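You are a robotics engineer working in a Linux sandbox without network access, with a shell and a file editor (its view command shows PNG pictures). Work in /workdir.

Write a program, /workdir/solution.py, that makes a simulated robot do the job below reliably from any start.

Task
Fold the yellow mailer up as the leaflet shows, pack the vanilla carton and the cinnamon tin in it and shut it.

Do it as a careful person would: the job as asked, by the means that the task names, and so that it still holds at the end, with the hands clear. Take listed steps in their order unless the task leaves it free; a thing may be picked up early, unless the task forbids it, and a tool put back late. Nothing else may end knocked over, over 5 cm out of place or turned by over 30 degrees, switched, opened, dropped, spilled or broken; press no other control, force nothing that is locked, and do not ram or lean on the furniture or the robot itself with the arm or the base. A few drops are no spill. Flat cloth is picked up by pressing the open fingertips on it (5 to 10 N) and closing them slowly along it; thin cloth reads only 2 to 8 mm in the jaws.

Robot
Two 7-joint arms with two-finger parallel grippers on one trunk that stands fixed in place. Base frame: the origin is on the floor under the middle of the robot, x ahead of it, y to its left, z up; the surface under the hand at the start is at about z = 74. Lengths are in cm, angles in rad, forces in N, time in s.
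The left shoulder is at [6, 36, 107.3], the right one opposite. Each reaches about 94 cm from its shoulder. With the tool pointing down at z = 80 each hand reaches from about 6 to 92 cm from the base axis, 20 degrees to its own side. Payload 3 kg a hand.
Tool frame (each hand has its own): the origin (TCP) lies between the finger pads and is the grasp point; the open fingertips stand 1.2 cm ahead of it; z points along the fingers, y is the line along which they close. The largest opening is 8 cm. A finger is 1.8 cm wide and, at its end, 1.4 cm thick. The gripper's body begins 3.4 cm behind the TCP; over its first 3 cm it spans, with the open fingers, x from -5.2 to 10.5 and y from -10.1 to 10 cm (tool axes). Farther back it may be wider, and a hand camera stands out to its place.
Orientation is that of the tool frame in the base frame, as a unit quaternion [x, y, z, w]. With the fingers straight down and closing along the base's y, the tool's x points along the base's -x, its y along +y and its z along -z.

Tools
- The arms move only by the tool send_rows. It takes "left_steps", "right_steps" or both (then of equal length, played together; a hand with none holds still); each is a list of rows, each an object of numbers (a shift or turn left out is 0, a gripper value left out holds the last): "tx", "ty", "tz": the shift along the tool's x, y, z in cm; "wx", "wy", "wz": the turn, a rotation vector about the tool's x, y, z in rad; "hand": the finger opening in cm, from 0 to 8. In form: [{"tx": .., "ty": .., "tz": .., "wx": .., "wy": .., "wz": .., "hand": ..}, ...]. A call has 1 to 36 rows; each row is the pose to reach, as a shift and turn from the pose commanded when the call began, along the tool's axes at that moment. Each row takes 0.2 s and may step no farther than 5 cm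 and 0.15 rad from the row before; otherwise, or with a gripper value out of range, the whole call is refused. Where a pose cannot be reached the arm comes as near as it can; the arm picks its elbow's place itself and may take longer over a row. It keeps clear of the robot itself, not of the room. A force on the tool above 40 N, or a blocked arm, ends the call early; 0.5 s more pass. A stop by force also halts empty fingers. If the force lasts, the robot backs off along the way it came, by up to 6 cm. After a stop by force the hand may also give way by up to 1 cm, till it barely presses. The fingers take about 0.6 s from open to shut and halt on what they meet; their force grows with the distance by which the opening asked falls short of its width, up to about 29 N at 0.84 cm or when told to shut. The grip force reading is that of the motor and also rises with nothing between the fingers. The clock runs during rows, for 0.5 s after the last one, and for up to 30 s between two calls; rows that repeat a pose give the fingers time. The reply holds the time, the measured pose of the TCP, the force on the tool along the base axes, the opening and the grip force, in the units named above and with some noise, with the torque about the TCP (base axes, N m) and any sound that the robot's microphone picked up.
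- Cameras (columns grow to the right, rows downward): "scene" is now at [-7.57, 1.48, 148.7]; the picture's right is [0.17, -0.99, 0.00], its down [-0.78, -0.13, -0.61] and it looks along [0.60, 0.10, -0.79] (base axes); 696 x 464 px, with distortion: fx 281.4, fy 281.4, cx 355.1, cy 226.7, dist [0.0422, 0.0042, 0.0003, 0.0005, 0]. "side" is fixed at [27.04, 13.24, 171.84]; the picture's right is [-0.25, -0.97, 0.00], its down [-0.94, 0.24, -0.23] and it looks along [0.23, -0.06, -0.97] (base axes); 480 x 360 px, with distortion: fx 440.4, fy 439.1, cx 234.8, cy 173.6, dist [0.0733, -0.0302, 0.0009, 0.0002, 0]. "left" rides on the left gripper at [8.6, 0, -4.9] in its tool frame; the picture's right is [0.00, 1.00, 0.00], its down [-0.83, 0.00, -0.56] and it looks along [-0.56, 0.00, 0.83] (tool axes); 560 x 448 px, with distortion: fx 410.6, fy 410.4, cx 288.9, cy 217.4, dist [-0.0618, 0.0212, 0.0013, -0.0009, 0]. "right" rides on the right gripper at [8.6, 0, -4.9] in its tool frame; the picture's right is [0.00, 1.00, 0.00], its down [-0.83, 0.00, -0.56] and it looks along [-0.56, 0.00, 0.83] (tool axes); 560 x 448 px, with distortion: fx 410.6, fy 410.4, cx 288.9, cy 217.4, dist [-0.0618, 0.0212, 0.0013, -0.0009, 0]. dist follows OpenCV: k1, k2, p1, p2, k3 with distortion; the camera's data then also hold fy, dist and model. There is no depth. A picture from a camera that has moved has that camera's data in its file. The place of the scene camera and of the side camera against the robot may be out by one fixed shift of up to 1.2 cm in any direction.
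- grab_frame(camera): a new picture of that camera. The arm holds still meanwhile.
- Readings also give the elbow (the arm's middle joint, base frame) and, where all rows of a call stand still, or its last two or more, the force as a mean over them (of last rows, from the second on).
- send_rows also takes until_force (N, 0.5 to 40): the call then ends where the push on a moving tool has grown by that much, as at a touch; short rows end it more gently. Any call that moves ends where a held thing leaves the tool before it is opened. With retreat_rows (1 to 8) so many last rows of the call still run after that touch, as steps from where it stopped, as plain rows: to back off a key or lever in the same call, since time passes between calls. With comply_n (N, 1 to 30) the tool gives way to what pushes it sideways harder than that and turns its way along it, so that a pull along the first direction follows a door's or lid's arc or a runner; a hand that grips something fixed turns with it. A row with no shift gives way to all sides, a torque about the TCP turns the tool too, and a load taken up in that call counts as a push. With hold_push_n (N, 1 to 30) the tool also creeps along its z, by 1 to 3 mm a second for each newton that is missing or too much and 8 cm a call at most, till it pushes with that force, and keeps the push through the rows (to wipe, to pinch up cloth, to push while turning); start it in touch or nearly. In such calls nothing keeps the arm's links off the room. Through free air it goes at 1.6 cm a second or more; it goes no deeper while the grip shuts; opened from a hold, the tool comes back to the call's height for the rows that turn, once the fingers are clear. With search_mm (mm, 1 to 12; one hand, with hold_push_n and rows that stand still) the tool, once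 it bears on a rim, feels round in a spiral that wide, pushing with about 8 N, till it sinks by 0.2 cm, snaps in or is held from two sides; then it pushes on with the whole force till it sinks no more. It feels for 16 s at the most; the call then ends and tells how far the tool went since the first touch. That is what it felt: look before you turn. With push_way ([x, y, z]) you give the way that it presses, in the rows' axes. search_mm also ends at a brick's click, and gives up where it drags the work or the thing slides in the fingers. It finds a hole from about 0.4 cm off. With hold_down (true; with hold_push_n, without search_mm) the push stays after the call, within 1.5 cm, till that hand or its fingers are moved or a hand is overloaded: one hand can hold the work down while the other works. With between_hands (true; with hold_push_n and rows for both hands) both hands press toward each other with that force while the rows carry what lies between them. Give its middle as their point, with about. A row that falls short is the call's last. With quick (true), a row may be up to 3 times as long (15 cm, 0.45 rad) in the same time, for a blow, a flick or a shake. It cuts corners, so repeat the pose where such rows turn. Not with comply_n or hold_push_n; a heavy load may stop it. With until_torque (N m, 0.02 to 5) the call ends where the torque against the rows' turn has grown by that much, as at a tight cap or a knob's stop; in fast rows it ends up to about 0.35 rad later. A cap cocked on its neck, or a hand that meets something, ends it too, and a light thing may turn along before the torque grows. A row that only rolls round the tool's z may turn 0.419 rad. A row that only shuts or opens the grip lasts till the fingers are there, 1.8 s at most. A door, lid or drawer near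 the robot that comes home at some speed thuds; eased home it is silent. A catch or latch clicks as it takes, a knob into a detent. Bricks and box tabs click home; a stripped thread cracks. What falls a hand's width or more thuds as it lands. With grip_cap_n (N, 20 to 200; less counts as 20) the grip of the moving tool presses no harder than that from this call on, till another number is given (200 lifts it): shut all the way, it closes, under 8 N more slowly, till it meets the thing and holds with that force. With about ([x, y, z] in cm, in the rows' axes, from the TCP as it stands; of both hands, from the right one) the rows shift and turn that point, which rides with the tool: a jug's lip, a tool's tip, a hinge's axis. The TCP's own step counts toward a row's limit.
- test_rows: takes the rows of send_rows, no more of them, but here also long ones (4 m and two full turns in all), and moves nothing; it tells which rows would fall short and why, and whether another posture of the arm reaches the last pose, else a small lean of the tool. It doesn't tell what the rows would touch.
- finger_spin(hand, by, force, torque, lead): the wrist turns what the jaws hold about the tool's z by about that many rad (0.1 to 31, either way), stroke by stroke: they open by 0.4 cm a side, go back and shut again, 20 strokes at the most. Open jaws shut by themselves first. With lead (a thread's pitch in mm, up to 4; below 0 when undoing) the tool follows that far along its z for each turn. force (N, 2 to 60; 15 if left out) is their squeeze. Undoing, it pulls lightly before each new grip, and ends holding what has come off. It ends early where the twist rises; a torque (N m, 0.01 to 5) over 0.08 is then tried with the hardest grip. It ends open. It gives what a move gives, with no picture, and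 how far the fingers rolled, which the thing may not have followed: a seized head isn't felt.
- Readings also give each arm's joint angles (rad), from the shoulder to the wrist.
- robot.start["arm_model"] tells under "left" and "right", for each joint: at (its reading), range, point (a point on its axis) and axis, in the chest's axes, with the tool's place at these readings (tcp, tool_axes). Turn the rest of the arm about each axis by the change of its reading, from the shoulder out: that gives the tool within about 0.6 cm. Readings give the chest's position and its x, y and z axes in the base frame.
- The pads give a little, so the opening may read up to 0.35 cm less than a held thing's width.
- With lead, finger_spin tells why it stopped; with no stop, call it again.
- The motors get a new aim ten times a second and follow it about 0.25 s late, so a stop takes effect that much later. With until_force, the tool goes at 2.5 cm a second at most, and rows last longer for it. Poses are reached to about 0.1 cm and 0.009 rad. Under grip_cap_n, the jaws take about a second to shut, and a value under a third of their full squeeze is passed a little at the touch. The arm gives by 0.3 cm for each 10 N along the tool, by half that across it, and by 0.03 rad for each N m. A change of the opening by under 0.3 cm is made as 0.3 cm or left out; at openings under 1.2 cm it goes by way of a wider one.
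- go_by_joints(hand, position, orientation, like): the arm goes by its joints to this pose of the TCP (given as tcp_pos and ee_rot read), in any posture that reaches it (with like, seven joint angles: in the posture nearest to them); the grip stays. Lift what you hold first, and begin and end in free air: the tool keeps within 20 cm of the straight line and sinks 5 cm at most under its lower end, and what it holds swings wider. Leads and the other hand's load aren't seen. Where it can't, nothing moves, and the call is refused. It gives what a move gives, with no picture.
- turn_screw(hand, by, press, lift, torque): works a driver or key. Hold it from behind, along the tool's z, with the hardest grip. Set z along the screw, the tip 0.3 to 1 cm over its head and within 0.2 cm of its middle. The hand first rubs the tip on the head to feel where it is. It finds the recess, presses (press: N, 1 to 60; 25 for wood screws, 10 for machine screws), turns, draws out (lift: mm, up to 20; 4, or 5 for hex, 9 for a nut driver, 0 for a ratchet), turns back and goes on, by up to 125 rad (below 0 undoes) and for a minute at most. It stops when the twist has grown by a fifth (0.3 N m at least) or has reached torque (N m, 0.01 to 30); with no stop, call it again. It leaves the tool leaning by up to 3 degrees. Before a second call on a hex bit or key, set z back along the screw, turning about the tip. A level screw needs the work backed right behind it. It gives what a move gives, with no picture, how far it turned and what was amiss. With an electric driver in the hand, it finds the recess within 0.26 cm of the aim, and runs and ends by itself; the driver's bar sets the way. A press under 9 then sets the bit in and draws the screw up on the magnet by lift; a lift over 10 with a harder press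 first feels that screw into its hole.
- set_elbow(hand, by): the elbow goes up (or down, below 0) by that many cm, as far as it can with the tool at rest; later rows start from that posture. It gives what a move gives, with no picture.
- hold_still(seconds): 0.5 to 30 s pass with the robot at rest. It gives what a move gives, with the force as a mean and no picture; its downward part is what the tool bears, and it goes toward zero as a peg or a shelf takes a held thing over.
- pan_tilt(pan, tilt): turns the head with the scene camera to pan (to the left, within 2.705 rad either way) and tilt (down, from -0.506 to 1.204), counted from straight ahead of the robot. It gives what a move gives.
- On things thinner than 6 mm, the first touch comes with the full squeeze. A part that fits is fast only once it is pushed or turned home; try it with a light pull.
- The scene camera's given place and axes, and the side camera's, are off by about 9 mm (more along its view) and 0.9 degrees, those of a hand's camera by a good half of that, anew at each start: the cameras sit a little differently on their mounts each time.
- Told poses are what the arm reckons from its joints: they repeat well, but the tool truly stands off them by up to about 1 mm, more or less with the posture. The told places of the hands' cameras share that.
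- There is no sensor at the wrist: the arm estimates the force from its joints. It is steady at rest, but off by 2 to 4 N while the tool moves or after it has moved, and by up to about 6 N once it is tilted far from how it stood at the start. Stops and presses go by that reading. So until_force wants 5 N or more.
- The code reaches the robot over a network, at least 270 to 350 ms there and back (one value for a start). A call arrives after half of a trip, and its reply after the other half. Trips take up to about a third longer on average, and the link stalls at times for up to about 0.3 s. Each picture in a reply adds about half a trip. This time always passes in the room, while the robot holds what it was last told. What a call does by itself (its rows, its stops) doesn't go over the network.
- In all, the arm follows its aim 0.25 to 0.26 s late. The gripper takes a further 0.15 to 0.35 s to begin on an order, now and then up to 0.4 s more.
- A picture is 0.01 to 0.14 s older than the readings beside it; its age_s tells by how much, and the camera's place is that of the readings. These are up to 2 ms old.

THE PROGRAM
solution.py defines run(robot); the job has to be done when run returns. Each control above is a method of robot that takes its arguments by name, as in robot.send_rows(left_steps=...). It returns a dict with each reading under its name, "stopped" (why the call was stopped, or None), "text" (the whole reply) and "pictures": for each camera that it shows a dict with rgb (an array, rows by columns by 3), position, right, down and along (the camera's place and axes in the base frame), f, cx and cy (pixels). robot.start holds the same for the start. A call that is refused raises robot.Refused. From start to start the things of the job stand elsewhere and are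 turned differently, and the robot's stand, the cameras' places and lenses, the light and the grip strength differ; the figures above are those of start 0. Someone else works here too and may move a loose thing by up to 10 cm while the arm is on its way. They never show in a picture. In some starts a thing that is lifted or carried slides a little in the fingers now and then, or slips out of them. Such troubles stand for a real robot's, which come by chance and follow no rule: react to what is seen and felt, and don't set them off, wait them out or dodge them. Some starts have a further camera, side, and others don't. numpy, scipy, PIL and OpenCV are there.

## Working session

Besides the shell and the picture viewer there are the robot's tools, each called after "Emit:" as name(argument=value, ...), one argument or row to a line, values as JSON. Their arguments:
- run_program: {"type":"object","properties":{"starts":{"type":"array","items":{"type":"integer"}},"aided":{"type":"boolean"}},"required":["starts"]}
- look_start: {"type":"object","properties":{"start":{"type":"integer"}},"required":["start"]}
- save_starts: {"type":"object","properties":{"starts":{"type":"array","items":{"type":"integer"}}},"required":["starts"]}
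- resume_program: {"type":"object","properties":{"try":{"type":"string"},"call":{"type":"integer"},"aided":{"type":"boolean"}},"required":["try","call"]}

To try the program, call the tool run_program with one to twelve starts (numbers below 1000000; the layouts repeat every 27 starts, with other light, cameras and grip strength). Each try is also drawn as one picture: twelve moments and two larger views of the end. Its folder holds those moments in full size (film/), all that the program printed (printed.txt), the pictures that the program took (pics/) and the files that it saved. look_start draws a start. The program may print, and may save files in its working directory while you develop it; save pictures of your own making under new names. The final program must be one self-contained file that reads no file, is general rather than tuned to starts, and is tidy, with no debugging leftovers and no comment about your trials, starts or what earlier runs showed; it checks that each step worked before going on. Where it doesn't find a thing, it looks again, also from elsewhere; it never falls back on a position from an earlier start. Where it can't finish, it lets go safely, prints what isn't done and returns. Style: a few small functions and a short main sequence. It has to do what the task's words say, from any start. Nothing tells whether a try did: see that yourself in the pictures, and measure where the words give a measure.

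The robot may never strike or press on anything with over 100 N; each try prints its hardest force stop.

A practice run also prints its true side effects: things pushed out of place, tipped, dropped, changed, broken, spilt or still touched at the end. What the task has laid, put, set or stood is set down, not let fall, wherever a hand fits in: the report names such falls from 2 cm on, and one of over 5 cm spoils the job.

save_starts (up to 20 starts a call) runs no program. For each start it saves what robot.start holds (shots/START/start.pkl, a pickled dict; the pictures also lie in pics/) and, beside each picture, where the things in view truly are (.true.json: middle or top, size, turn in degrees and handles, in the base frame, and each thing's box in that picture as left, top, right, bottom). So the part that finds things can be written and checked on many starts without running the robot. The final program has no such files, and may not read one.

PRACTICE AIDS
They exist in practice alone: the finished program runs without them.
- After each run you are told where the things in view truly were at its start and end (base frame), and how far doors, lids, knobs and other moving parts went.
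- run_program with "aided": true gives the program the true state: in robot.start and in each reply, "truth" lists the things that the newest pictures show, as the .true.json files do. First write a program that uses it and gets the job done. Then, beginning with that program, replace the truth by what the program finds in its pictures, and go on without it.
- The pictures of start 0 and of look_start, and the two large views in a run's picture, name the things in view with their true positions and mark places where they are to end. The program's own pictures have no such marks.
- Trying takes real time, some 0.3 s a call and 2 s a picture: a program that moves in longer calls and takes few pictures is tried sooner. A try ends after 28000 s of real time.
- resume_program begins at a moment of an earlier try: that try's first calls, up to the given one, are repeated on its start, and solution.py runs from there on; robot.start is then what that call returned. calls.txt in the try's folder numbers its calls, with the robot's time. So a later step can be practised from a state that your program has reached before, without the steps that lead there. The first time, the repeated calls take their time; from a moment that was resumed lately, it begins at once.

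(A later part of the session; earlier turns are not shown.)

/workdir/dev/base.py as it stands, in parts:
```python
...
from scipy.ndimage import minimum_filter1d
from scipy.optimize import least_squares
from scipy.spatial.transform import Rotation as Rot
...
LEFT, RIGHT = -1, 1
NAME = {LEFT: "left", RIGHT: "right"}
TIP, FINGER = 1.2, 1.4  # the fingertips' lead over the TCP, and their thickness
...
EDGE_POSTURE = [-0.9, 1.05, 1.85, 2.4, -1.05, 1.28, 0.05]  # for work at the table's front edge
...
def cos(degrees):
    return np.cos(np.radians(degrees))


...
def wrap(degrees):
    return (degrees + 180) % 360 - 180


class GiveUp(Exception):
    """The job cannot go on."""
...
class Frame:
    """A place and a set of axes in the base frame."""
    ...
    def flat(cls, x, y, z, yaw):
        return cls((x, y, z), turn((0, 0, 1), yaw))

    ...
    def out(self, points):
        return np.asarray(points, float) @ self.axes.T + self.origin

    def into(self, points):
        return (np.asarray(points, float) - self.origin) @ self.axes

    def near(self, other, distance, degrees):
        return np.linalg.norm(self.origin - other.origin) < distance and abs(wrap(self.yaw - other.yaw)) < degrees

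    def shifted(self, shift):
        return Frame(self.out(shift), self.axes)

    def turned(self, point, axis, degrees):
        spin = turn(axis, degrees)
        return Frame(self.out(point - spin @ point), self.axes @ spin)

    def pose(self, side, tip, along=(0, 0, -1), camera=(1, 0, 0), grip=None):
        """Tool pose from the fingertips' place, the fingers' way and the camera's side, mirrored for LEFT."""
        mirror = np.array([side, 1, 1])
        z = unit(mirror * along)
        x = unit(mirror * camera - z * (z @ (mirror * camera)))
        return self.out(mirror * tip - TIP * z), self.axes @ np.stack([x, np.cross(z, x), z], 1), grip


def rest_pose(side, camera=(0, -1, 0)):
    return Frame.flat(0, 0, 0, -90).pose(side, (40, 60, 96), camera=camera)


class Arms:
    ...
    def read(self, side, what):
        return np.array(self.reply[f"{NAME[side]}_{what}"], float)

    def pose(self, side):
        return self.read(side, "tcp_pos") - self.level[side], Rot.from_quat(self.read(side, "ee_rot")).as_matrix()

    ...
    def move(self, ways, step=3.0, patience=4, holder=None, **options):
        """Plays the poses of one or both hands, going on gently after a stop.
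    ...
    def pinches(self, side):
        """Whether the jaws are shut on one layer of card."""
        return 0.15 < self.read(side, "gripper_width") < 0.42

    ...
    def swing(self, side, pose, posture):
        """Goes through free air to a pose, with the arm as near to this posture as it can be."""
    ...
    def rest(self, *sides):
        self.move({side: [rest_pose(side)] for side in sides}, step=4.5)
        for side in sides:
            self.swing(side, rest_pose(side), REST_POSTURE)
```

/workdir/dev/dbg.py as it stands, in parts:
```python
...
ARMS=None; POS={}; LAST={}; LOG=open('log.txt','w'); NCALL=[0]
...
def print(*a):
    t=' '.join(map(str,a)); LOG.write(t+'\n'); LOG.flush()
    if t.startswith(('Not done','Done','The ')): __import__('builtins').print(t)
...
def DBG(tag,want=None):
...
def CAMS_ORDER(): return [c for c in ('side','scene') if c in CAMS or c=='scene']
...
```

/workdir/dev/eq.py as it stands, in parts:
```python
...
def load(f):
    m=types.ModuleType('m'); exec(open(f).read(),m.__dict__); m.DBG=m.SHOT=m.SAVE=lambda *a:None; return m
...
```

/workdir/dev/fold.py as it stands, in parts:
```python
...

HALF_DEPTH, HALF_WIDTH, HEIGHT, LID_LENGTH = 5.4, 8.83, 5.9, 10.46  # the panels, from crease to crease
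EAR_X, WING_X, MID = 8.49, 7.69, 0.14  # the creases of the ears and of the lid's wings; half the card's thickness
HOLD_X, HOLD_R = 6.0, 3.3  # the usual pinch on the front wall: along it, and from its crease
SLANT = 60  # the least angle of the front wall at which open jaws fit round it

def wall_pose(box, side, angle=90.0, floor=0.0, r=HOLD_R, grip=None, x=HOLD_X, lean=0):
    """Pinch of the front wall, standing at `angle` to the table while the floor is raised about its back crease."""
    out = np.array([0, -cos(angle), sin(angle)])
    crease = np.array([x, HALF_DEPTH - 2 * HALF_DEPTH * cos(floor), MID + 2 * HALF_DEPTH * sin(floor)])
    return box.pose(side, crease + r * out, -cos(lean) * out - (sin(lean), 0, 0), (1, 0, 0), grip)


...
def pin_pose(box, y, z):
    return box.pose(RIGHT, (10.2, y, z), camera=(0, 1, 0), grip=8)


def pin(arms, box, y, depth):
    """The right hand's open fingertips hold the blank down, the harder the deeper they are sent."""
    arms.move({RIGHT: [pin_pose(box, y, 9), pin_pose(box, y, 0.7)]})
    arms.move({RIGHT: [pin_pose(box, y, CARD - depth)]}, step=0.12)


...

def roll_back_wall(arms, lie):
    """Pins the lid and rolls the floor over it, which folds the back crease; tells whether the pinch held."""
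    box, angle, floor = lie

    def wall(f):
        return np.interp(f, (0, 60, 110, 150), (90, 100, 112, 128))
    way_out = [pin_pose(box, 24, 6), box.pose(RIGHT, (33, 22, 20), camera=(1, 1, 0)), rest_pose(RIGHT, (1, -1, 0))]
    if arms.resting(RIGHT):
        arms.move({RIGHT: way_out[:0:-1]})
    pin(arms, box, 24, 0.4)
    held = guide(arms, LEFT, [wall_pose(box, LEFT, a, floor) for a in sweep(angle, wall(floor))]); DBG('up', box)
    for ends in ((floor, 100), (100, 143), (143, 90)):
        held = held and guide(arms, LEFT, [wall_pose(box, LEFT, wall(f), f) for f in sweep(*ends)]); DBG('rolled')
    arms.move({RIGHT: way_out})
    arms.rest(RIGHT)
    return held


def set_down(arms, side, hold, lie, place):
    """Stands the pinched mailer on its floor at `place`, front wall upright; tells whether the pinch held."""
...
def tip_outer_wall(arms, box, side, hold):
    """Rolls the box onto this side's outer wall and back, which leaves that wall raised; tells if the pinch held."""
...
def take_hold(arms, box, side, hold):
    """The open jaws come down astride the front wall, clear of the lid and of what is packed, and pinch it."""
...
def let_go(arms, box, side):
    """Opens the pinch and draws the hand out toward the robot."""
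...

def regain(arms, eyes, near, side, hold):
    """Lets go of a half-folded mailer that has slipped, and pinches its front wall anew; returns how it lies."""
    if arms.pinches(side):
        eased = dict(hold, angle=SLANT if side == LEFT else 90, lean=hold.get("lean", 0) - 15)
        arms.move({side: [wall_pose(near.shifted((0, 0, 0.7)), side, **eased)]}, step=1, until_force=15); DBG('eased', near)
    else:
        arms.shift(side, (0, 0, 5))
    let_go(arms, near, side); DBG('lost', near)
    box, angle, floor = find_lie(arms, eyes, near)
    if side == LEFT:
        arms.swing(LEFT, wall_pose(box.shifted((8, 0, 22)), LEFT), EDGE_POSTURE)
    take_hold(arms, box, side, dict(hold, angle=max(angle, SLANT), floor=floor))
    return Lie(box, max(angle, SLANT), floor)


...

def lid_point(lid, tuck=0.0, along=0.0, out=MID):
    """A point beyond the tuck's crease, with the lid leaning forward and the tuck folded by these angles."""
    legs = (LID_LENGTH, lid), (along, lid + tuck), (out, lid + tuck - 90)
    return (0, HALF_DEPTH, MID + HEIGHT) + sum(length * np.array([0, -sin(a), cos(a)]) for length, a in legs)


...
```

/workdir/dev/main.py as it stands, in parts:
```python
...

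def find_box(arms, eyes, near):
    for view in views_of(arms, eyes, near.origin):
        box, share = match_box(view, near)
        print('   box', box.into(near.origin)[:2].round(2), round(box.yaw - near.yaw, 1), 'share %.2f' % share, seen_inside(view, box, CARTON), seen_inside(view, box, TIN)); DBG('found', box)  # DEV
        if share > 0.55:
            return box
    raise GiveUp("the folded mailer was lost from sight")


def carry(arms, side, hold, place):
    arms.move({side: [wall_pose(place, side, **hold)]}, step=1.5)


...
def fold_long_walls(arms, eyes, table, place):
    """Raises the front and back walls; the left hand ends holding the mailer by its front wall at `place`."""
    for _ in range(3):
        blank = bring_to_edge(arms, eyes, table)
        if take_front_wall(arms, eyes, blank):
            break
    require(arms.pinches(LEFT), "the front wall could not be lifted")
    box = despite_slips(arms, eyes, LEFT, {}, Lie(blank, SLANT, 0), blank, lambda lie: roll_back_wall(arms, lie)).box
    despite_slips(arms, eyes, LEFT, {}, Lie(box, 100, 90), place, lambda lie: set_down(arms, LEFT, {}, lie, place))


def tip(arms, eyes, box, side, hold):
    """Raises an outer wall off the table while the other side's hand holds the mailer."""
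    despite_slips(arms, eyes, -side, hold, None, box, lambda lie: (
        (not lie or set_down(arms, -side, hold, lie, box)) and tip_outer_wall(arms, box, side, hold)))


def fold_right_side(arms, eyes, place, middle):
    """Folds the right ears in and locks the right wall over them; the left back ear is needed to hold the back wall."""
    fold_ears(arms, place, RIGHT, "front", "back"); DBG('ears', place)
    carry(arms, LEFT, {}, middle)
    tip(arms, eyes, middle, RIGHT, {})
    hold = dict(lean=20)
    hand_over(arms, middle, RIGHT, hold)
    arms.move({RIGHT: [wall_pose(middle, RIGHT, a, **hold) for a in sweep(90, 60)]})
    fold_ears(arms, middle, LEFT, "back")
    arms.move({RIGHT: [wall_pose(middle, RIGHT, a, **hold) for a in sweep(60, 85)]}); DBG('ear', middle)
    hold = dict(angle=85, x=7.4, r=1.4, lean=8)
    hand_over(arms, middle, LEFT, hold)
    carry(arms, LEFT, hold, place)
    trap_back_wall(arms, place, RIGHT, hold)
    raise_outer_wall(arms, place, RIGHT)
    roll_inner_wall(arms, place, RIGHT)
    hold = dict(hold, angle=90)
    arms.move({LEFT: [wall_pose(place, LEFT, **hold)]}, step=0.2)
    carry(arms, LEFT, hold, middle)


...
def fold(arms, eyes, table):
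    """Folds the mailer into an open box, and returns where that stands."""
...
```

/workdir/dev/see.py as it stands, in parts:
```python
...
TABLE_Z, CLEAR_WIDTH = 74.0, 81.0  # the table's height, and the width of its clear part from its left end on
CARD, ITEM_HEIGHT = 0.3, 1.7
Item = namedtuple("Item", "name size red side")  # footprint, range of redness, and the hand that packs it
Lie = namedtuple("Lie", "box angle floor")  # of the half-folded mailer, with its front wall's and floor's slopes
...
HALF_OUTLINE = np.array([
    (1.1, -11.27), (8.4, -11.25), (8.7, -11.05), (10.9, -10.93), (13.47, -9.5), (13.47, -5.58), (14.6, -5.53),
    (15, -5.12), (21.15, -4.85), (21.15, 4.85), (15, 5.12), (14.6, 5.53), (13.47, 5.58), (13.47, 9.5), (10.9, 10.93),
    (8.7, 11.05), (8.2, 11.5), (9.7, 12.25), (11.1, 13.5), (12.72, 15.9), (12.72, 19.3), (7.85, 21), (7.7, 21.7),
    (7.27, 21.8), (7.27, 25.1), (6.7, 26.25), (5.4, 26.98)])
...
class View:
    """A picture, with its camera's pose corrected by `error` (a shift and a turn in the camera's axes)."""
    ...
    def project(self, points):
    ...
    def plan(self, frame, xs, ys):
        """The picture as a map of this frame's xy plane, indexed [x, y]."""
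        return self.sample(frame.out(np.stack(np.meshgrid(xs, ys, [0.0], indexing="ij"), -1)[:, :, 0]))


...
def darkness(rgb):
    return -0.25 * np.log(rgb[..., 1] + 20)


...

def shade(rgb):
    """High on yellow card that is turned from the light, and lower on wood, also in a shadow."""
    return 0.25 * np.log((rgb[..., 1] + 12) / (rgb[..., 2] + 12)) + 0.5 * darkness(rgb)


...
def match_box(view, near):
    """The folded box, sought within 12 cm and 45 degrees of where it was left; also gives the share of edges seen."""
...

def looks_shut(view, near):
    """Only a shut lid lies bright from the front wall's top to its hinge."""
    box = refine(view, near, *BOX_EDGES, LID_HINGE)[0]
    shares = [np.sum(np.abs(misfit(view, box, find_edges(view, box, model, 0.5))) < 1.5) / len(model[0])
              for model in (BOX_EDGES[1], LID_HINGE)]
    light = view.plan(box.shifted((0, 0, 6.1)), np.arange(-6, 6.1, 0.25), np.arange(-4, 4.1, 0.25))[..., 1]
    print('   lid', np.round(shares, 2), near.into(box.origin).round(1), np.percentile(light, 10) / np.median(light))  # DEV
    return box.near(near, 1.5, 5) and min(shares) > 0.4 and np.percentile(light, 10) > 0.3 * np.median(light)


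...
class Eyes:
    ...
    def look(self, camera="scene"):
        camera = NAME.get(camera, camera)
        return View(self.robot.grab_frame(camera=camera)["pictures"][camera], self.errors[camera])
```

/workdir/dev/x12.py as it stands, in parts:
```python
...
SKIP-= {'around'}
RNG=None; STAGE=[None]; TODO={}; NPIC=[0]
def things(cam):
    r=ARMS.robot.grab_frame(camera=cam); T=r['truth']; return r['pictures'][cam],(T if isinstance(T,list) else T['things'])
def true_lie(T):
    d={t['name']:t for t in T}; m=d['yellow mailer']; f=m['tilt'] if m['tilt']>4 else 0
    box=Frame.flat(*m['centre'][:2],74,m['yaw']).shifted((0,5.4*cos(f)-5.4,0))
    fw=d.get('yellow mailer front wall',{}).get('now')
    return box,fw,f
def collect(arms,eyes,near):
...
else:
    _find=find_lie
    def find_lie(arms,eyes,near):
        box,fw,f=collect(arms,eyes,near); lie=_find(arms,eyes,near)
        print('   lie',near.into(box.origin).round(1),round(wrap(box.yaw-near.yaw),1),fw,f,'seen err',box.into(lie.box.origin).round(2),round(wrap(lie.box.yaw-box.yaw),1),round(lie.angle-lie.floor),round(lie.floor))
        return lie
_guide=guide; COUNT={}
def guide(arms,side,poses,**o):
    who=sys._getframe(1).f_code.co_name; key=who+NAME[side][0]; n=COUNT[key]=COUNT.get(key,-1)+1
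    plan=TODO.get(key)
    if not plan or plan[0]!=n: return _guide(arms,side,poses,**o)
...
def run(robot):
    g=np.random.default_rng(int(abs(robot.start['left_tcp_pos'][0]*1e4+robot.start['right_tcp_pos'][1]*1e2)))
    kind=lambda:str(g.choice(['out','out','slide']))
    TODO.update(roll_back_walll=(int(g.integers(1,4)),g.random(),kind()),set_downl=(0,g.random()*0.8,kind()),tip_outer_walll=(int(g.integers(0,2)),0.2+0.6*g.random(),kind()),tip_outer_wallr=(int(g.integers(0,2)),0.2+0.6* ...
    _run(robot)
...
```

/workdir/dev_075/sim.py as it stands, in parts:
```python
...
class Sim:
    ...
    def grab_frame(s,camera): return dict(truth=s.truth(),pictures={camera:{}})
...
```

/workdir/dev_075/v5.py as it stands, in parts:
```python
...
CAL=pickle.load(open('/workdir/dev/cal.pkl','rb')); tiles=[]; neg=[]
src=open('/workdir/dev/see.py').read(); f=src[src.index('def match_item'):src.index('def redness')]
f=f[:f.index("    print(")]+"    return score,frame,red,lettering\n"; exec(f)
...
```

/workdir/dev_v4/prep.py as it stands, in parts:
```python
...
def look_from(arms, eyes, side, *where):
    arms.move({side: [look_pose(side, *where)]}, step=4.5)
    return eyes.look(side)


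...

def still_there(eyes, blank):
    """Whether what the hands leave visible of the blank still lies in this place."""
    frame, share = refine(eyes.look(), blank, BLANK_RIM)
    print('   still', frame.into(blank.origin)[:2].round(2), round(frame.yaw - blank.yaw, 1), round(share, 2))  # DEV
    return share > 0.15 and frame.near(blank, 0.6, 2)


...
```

View /workdir/v/a.png

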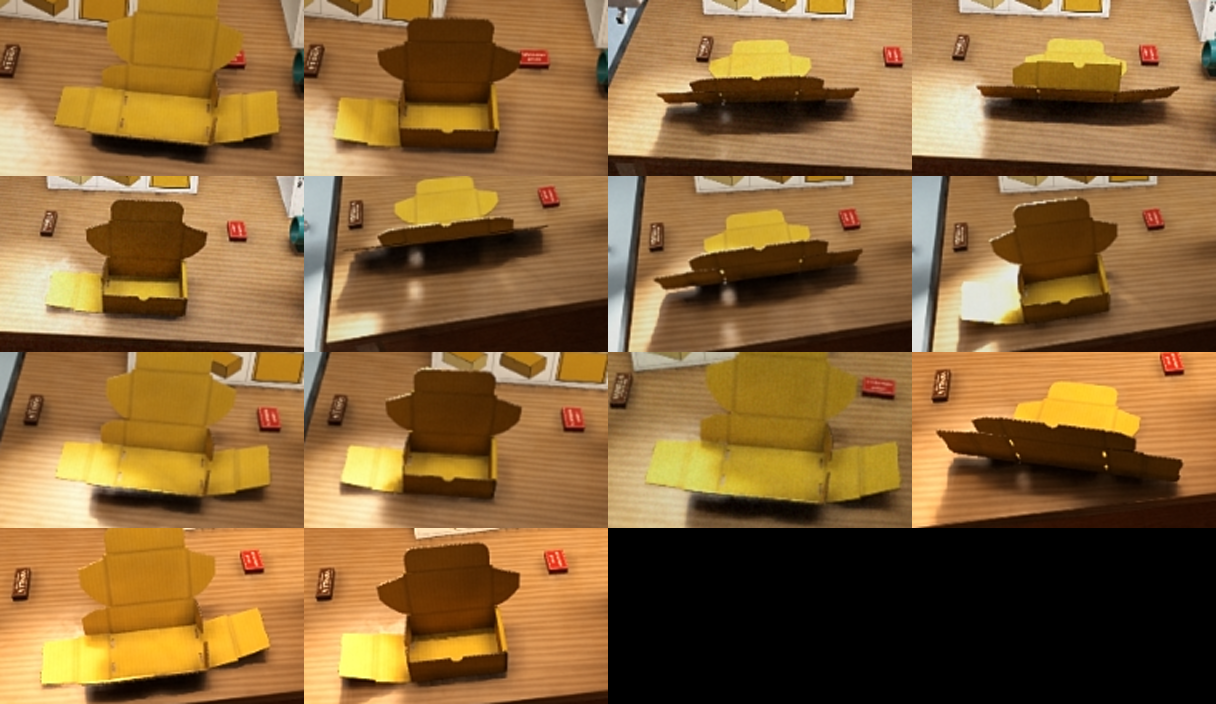

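View /workdir/v/b.png

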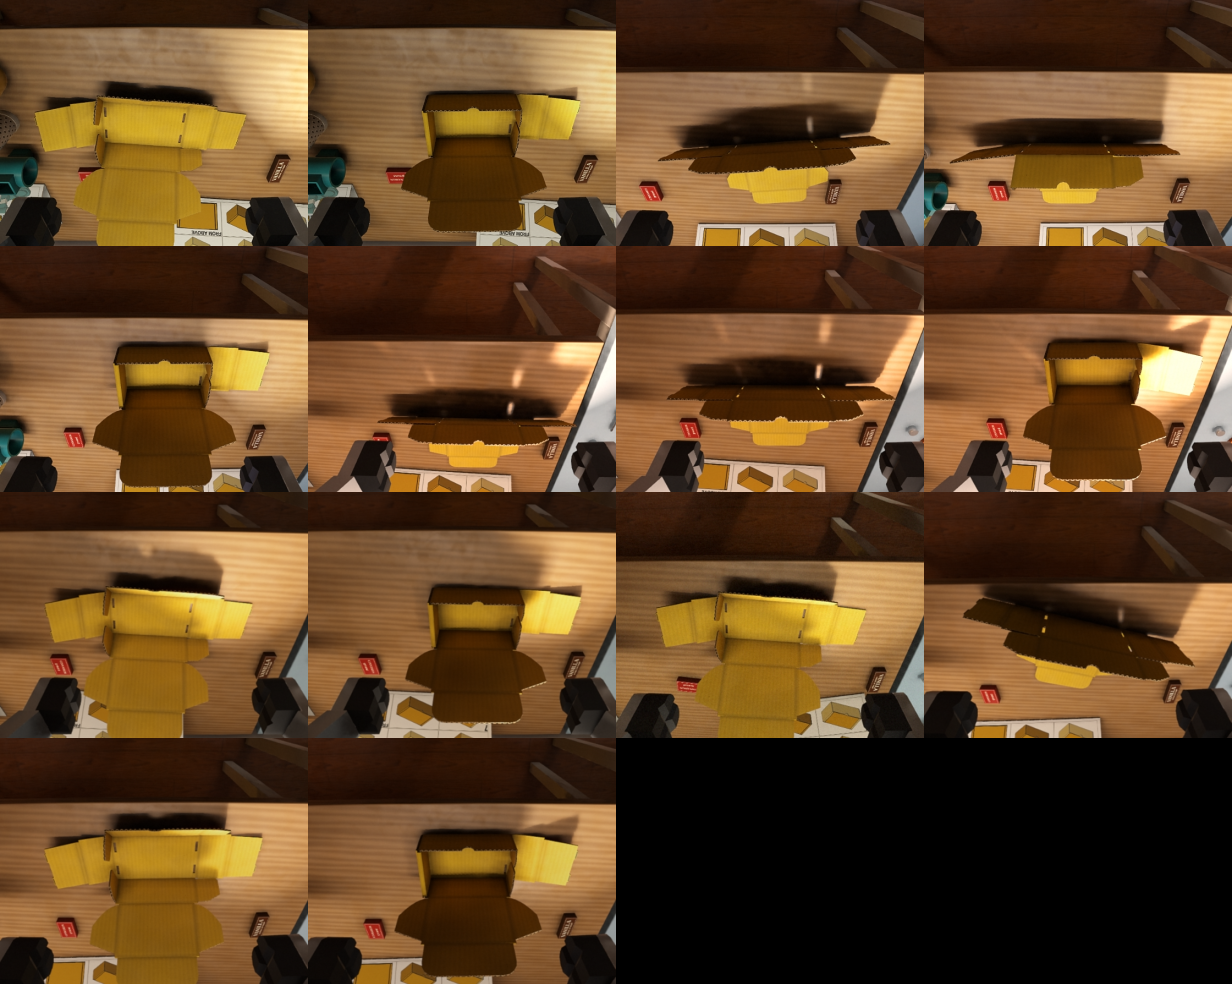

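```bash
cd /workdir; python3 - <<'EOF'
def sub(f,a,b):
    s=open(f).read(); assert s.count(a)==1,(f,a,s.count(a)); open(f,'w').write(s.replace(a,b))
sub('dev/fold.py','HALF_DEPTH, HALF_WIDTH, HEIGHT, LID_LENGTH = 5.4, 8.83, 5.9, 10.46  # the panels, from crease to crease\nEAR_X, WING_X, MID = 8.49, 7.69, 0.14  # the creases of the ears and of the lid\'s wings; half the card\'s thickness\n','')
sub('dev/see.py','CARD, ITEM_HEIGHT = 0.3, 1.7\n','HALF_DEPTH, HALF_WIDTH, HEIGHT, LID_LENGTH = 5.4, 8.83, 5.9, 10.46  # the panels, from crease to crease\nEAR_X, WING_X, MID = 8.49, 7.69, 0.14  # the creases of the ears and of the lid\'s wings; half the card\'s thickness\nCARD, ITEM_HEIGHT = 0.3, 1.7\n')
sub('dev/see.py','''def shade(rgb):
    """High on yellow card that is turned from the light, and lower on wood, also in a shadow."""
    return 0.25 * np.log((rgb[..., 1] + 12) / (rgb[..., 2] + 12)) + 0.5 * darkness(rgb)
''','''def tint(rgb):
    """Higher on yellow card than on wood, in the light as well as in a shadow."""
    return 0.25 * np.log((rgb[..., 1] + 12) / (rgb[..., 2] + 12))


def shade(rgb):
    """High on yellow card that is turned from the light, and lower on wood, also in a shadow."""
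    return tint(rgb) + 0.5 * darkness(rgb)
''')
import pickle,glob,numpy as np,cv2
fs=sorted(glob.glob('runs/095_*/lie*.pkl'))
exec(open('dev/base.py').read()+open('dev/see.py').read())
tiles=[]
for f in fs:
    D=pickle.load(open(f,'rb')); v=View(D['scene'],D['errors']['scene']); c=v.project(D['near'][0]+[5,0,5]).astype(int)
    im=tint(v.rgb); im=cv2.copyMakeBorder(im,100,100,100,100,0)[c[1]+100-55:c[1]+100+55,c[0]+100-95:c[0]+100+95]
    tiles.append(cv2.resize(np.uint8((im*700).clip(0,255)),None,fx=1.6,fy=1.6,interpolation=cv2.INTER_CUBIC))
while len(tiles)%4: tiles.append(tiles[0]*0)
cv2.imwrite('v/a.png',np.vstack([np.hstack(tiles[i:i+4]) for i in range(0,len(tiles),4)]))
EOF
```

```text
(no output)
```

View /workdir/v/a.png

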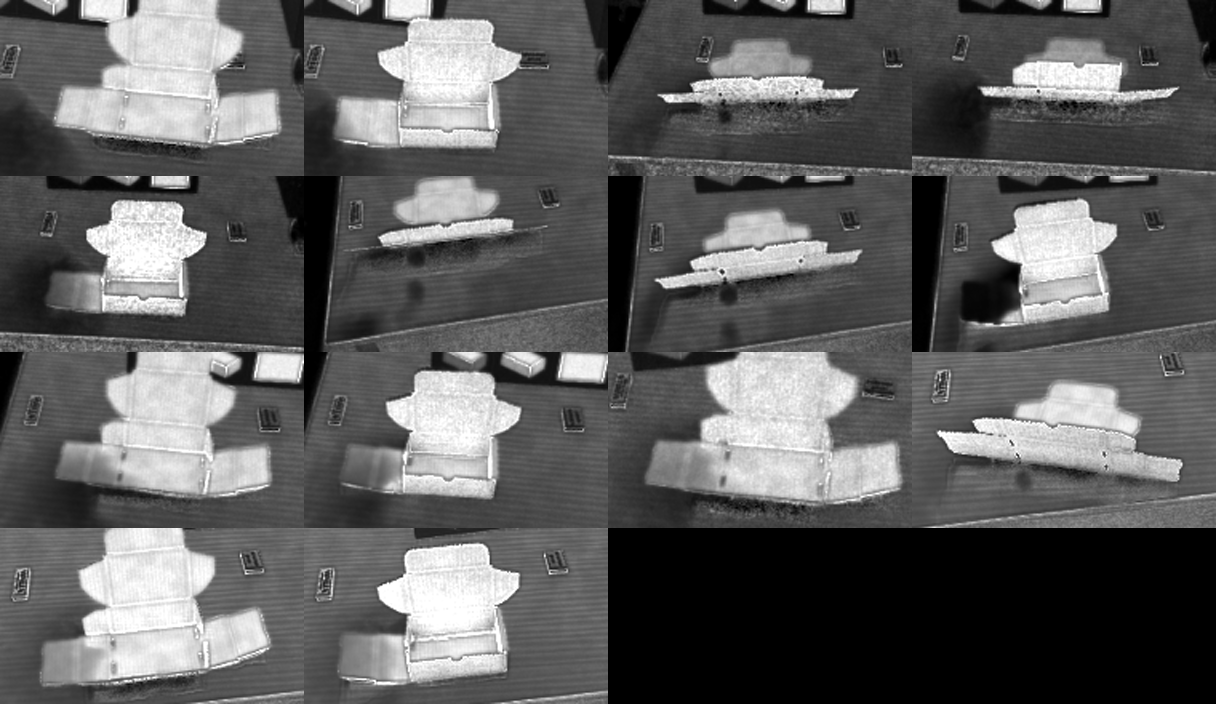

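```bash
cd /workdir; cat > dev/v8.py <<'EOF'
import pickle,glob,time,sys
from multiprocessing import Pool
exec(open('/workdir/dev/base.py').read()+open('/workdir/dev/see.py').read())
from scipy.optimize import differential_evolution
def sheet(near, x, y, yaw, front, back, right, on_lid):
    """Outlines of the panels"""
    hinge = np.array([0, HALF_DEPTH, MID])
    base = near.shifted((x, y, 0)).turned(hinge, (0, 0, 1), yaw).turned(hinge, (-1, 0, 0), back * on_lid)
    frames = (base, base.turned(hinge * (1, -1, 1), (-1, 0, 0), front), base.turned(hinge, (1, 0, 0), back),
              base.turned(np.array([HALF_WIDTH, 0, MID]), (0, -1, 0), right))
    return [f.out(np.c_[p, np.full(len(p), MID)]) for f, p in zip(frames, PANELS)]
H=HALF_OUTLINE; M=(-1,1)
PANELS=[np.vstack([[(8.83,5.5),(8.83,-5.5)],H[6:12]*M]),
        np.vstack([[(8.5,-5.4),(8.5,-11.25)],H[1:6]*M]),
        np.vstack([[(8.5,5.4)],H[15:],H[:11:-1]*M]),
        np.vstack([[(8.83,5.5),(8.83,-5.5)],H[6:12]])]
def match_lie(views, near):
    grid=np.arange(-30,30.)
    maps=[np.float32((tint(v.rgb)-np.nanmedian(tint(v.plan(near,grid,grid)))-0.06).clip(-0.05,0.05)/0.05) for v in views]
    def cost(v):
        total=0
        polys=sheet(near,*v[:6],v[6]>0.5)
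        for view,m in zip(views,maps):
            mask=np.zeros(m.shape,np.uint8)
            for p in polys: cv2.fillPoly(mask,[np.int32(view.project(p)*16)],255,cv2.LINE_8,4)
            total-=cv2.mean(m,mask)[0]*cv2.countNonZero(mask)/(m>0).sum()**0*( np.linalg.norm(view.picture['position']-near.origin)/view.picture['f'])**2
        return total/len(views)
    r=differential_evolution(cost,[(-12,12),(-15,15),(-30,30),(-5,60),(5,85),(0,25),(0,1)],seed=0,tol=0.002,polish=False,popsize=12)
    return r
def one(f):
    D=pickle.load(open(f,'rb')); near=Frame(*D['near']); d={t['name']:t for t in D['truth']}; m=d['yellow mailer']; fl=m['tilt'] if m['tilt']>4 else 0
    box=Frame.flat(*m['centre'][:2],74,m['yaw']).shifted((0,5.4*cos(fl)-5.4,0)); fw=d['yellow mailer front wall']['now']
    V={k:View(D[k],D['errors'][k]) for k in ('scene','left','right')}
    if D['stage']=='tip_outer_wallr':
        o=''
        for k in V:
            b,s=match_box(V[k],near); o+=' %s %s %.1f s%.2f'%(k,box.into(b.origin)[:2].round(2),wrap(b.yaw-box.yaw),s)
        return f[14:]+o
    o=''
    for keys in (['scene'],['scene','left']):
        t=time.time(); r=match_lie([V[k] for k in keys],near); v=r.x
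        b=near.shifted((v[0],v[1],0)).turned(np.array([0,5.4,0]),(0,0,1),v[2])
        o+=' | %s %.1f fw %.0f bw %.0f lid%d c%.0f %.0fs'%(box.into(b.origin)[:2].round(2),wrap(b.yaw-box.yaw),v[3],v[4],v[6]>0.5,r.fun,time.time()-t)
    return f[14:]+' true fw %.0f bw %.0f f %.0f'%(fw,d.get('yellow mailer back wall',{}).get('now',-1),fl)+o
if __name__=='__main__':
    cv2.setNumThreads(1)
    for l in Pool(4).map(one,sorted(glob.glob('/workdir/runs/095_*/lie*.pkl'))): print(l[9:])
EOF
nproc; OMP_NUM_THREADS=1 timeout 550 python3 dev/v8.py
```

```text
2
16200/lie1.pkl true fw 52 bw -1 f 0 | [-0.01  0.22] -0.6 fw 49 bw 66 lid0 c-797 4s | [-0.04  0.04] -0.4 fw 53 bw 66 lid0 c-810 6s
16200/lie2.pkl scene [0.11 0.3 ] 0.5 s0.73 left [ 0.03 -0.21] -0.4 s0.62 right [ 0.13 -0.18] -0.4 s0.66
16205/lie1.pkl true fw 14 bw 60 f 60 | [0.33 0.45] 0.5 fw 16 bw 58 lid1 c-266 5s | [0.16 0.32] 0.2 fw 14 bw 59 lid1 c-272 7s
16205/lie2.pkl true fw 51 bw -1 f 61 | [0.02 0.24] -0.7 fw 54 bw 60 lid1 c-278 6s | [0.02 0.26] -0.4 fw 54 bw 60 lid1 c-289 7s
16205/lie3.pkl scene [0.14 0.31] -0.2 s0.77 left [-0.03 -0.16] 0.0 s0.41 right [-0.1 -0.2] 0.3 s0.54
16208/lie1.pkl true fw 28 bw -1 f 49 | [0.65 0.09] 0.4 fw 20 bw 50 lid1 c-214 6s | [0.33 0.08] 0.2 fw 27 bw 49 lid1 c-199 7s
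16208/lie2.pkl true fw 15 bw -1 f 65 | [0.49 0.73] 0.7 fw 19 bw 61 lid1 c-297 4s | [0.14 0.6 ] 0.0 fw 18 bw 62 lid1 c-287 6s
16208/lie3.pkl scene [0.37 0.15] -0.4 s0.91 left [ 0.05 -0.2 ] -0.5 s0.55 right [ 0.03 -0.04] -0.6 s0.70
16220/lie1.pkl true fw 52 bw -1 f 0 | [0.16 0.74] -1.7 fw 56 bw 73 lid0 c-682 4s | [0.1  0.44] -1.1 fw 53 bw 71 lid0 c-723 5s
16220/lie2.pkl scene [0.13 0.05] -0.5 s0.81 left [-0.03 -0.31] -0.2 s0.55 right [-0.04 -0.24] 0.3 s0.46
16222/lie1.pkl true fw 52 bw -1 f 0 | [0.09 0.59] -0.5 fw 59 bw 70 lid0 c-652 3s | [0.22 0.01] -0.1 fw 56 bw 64 lid0 c-715 6s
16226/lie1.pkl true fw 4 bw -1 f 77 | [0.16 0.5 ] 0.5 fw 9 bw 73 lid1 c-348 4s | [0.16 0.51] 0.6 fw 11 bw 73 lid1 c-350 5s
16226/lie2.pkl true fw 52 bw -1 f 0 | [ 0.51 -0.27] 0.0 fw 57 bw 35 lid0 c-636 4s | [0.16 0.01] -0.5 fw 54 bw 69 lid0 c-751 2s
16226/lie3.pkl scene [ 0.23 -0.03] 0.2 s0.78 left [ 0.03 -0.25] -0.0 s0.46 right [ 0.05 -0.23] -0.4 s0.45
```

```bash
cd /workdir; python3 - <<'EOF'
def sub(f,a,b):
    s=open(f).read(); assert s.count(a)==1,(f,a,s.count(a)); open(f,'w').write(s.replace(a,b))
sub('dev/base.py','from scipy.optimize import least_squares','from scipy.optimize import differential_evolution, least_squares')
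sub('dev/see.py','''def looks_shut(view, near):''','''FLAP = np.vstack([(HALF_WIDTH, 5.5), (HALF_WIDTH, -5.5), HALF_OUTLINE[6:12]])
PANELS = (np.vstack([FLAP[:2], FLAP[2:] * (-1, 1)]), FLAP,  # the floor with its left flap, and the right flap
          np.vstack([(EAR_X, -HALF_DEPTH), (EAR_X, -11.25), HALF_OUTLINE[1:6] * (-1, 1)]),  # front wall and left ear
          np.vstack([(EAR_X, HALF_DEPTH), HALF_OUTLINE[15:], HALF_OUTLINE[:11:-1] * (-1, 1)]))  # back wall and lid


def match_lie(views, near):
    """Fits the silhouette of the mailer with bent long walls, lying on its floor or its lid; also gives its area."""
    grid, hinge = np.arange(-30, 30.0), np.array([0, HALF_DEPTH, MID])
    gains = [(tint(view.rgb) - np.nanmedian(tint(view.plan(near, grid, grid))) - 0.06).clip(-0.05, 0.05) * 20
             * (np.linalg.norm(view.picture["position"] - near.origin) / view.picture["f"]) ** 2 for view in views]

    def lie(x, y, yaw, front, back, flap, on_lid):
        floor = back * round(on_lid)
        return Lie(near.shifted((x, y, 0)).turned(hinge, (0, 0, 1), yaw), floor + front, floor), back, flap

    def cost(values):
        (box, angle, floor), back, flap = lie(*values)
        base, area = box.turned(hinge, (-1, 0, 0), floor), 0
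        frames = (base, base.turned(np.array([HALF_WIDTH, 0, MID]), (0, -1, 0), flap),
                  base.turned(hinge * (1, -1, 1), (-1, 0, 0), angle - floor), base.turned(hinge, (1, 0, 0), back))
        for view, gain in zip(views, gains):
            mask = np.zeros(gain.shape, np.uint8)
            for frame, panel in zip(frames, PANELS):
                corners = view.project(frame.out(np.insert(panel, 2, MID, 1)))
                cv2.fillPoly(mask, [np.int32(corners * 16)], 1, shift=4)
            area += cv2.mean(gain, mask)[0] * cv2.countNonZero(mask) / len(views)
        return -area
    bounds = (-14, 14), (-18, 18), (-35, 35), (-5, 60), (0, 85), (0, 25), (0, 1)
    fit = differential_evolution(cost, bounds, seed=0, tol=0.001, polish=False)
    return lie(*fit.x)[0], -fit.fun


def looks_shut(view, near):''')
s=open('dev/fold.py').read()
a=s.index('def regain'); b=s.index('def lid_point'); s=s[:a]+s[b:]
a=s.index('def roll_back_wall'); b=s.index('    pin(arms, box, 24, 0.4)')
s=s[:a]+'''def roll_back_wall(arms, lie, box):
    """Pins the lid and rolls the floor over it, which folds the back crease; tells whether the pinch held."""
    def wall(f):
        return np.interp(f, (0, 60, 110, 150), (90, 100, 112, 128))
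    _, angle, floor = lie
    way_out = [pin_pose(box, 24, 6), box.pose(RIGHT, (33, 22, 20), camera=(1, 1, 0)), rest_pose(RIGHT, (1, -1, 0))]
    if lie.box is not box:
        arms.move({LEFT: [wall_pose(frame.shifted((0, 0, 0.3)), LEFT, angle, floor) for frame in (lie.box, box)]}, 1.5)
        arms.move({RIGHT: way_out[:0:-1]})
'''+s[b:]
open('dev/fold.py','w').write(s)
s=open('dev/main.py').read()
a=s.index('def find_box'); b=s.index('def carry'); fb=s[a:b]; s=s[:a]+s[b:]
a=s.index('def tip(arms'); b=s.index('def fold_right_side'); s=s[:a]+s[b:]
s='''# ---------------------------------------------------------------- Taking the mailer anew after a slip

def regain(arms, eyes, near, side, hold):
    """Lets go of a mailer that has slipped, finds it and pinches its front wall anew; returns how it lies.

    While the left hand holds it, the front wall still springs back; later a side wall keeps that upright."""
    slack = SLANT if side == LEFT else 90
    if arms.pinches(side) and arms.aim[side][0][2] < TABLE_Z + 8:
        eased = dict(hold, angle=slack, lean=hold.get("lean", 0) - 15)
        arms.move({side: [wall_pose(near.shifted((0, 0, 0.7)), side, **eased)]}, step=1, until_force=15); DBG('eased', near)
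    let_go(arms, near, side); DBG('lost', near)
    if side == LEFT:
        lie = find_lie(arms, eyes, near)
        arms.swing(LEFT, wall_pose(lie.box.shifted((8, 0, 22)), LEFT), EDGE_POSTURE)
    else:
        lie = Lie(find_box(arms, eyes, near), 90, 0)
    lie = lie._replace(angle=max(lie.angle, slack))
    take_hold(arms, lie.box, side, dict(hold, angle=lie.angle, floor=lie.floor))
    return lie


def despite_slips(arms, eyes, side, hold, place, step, lie=None):
    """Does a step that lifts the mailer and ends at `place`, and begins it again whenever the mailer slips."""
    for _ in range(4):
        if step(lie):
            return
        lie = regain(arms, eyes, place, side, hold)
    raise GiveUp("the mailer keeps slipping in the jaws")


def tip(arms, eyes, box, side, hold):
    """Gets this side's outer wall off the table while the other side's hand holds the mailer."""
    def step(lie):
        return (not lie or set_down(arms, -side, hold, lie, box)) and tip_outer_wall(arms, box, side, hold)
    despite_slips(arms, eyes, -side, hold, box, step)


'''+s
a=s.index('    box = despite_slips('); b=s.index('\n\ndef fold_right_side')
s=s[:a]+'''    despite_slips(arms, eyes, LEFT, {}, blank, lambda lie: roll_back_wall(arms, lie, blank), Lie(blank, SLANT, 0))
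    despite_slips(arms, eyes, LEFT, {}, place, lambda lie: set_down(arms, LEFT, {}, lie, place), Lie(blank, 100, 90))
'''+s[b:]
open('dev/main.py','w').write(s)
sub('dev/prep.py','def still_there(','''def find_lie(arms, eyes, near):
    for azimuth in (70, 20):
        views = [eyes.look()]
        for side in NAME:
            views.append(look_from(arms, eyes, side, near.origin, azimuth, 50))
            arms.rest(side)
        lie, area = match_lie(views, near)
        print('   lie area', round(area)); KEEP(views, near, eyes)  # DEV
        if area > 150:
            return lie
    raise GiveUp("the half-folded mailer was lost from sight")


'''+fb+'def still_there(')
open('dev/dbg.py','a').write('''NPIC=[0]
def KEEP(views,near,eyes):
    T=[]
    if 'truth' in ARMS.robot.start:
        for cam in CAMS_ORDER():
            t=ARMS.robot.grab_frame(camera=cam)['truth']; T+=t if isinstance(t,list) else t['things']
    NPIC[0]+=1; pickle.dump(dict(views=[(v.picture,v.error) for v in views],near=(near.origin,near.axes),truth=T),open('lie%d.pkl'%NPIC[0],'wb'))
''')
s=open('dev/x12.py').read()
a=s.index('def things'); b=s.index('_guide=guide')
s=s[:a]+'''_find=find_lie
def find_lie(arms,eyes,near):
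    lie=_find(arms,eyes,near)
    if 'truth' in ARMS.robot.start:
        d={t['name']:t for t in pickle.load(open('lie%d.pkl'%NPIC[0],'rb'))['truth']}
        p,r,_=wall_pose(lie.box,LEFT,lie.angle,lie.floor,r=2.95-TIP,x=0); w=d.get('yellow mailer front wall')
        print('   lie',near.into(lie.box.origin)[:2].round(1),'a %.0f f %.0f'%lie[1:],'true f',d['yellow mailer']['tilt'],'fw',w and w['now'],'yawerr %.1f'%wrap(lie.box.yaw-d['yellow mailer']['yaw']),'x,n,deep',w and ((w['centre']-p)@r).round(2))
    return lie
'''+s[b:]
s=s.replace("; NPIC=[0]","").replace("['out','out','slide']","['out','out','out','slide']").replace("(int(g.integers(1,4)),g.random(),kind())","(int(g.integers(1,4)),0.4+0.6*g.random(),kind())").replace("g.random()*0.8","g.random()").replace("(int(g.integers(0,2)),0.2+0.6*g.random(),kind())","(int(g.integers(0,2)),0.25+0.5*g.random(),kind())")
open('dev/x12.py','w').write(s)
EOF
sh dev/mk.sh dev/x12.py; cat dev/fin.py; cat > dev/v9.py <<'EOF'
import pickle,glob,time
exec(open('/workdir/dev/base.py').read()+open('/workdir/dev/see.py').read())
D=pickle.load(open('/workdir/runs/095_start16205/lie2.pkl','rb')); t=time.time()
print(match_lie([View(D[k],D['errors'][k]) for k in ('scene','left','right')],Frame(*D['near'])),time.time()-t)
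EOF
python3 dev/v9.py
```

```text
import re
out=[]
for f in 'base see fold prep main'.split():
    t=open(f'/workdir/dev/{f}.py').read().rstrip('\n')
    lines=[l for l in t.split('\n') if not l.endswith('# DEV')]
    out.append('\n'.join(re.sub(r"; (DBG|SHOT|SAVE)\(.*$",'',l) for l in lines))
t='\n\n\n'.join(out)+'\n'
assert not re.search(r'DBG|SHOT|SAVE|DEV|ARMS|truth|pickle|open\(',t)
open('/workdir/solution.py','w').write(t); compile(t,'s','exec')
for i,l in enumerate(t.split('\n')):
    if len(l)>120: print(i+1,len(l),l.strip()[:70])
for n in set(re.findall(r'\b[A-Za-z_]\w+\b',t)):
    if len(re.findall(r'\b'+n+r'\b',t))==1 and re.search(r'(def |class |^|, )'+n+r'\b(\(|:| =|,.* = )',t,re.M) and (n.isupper() or 'def '+n in t): print('unused',n)
print(t.count('\n'),'lines')
(Lie(box=<__main__.Frame object at 0x7f470a783bf0>, angle=np.float64(113.24814108940753), floor=np.float64(59.83547178245209)), np.float64(291.98017623512425)) 7.973043203353882
```

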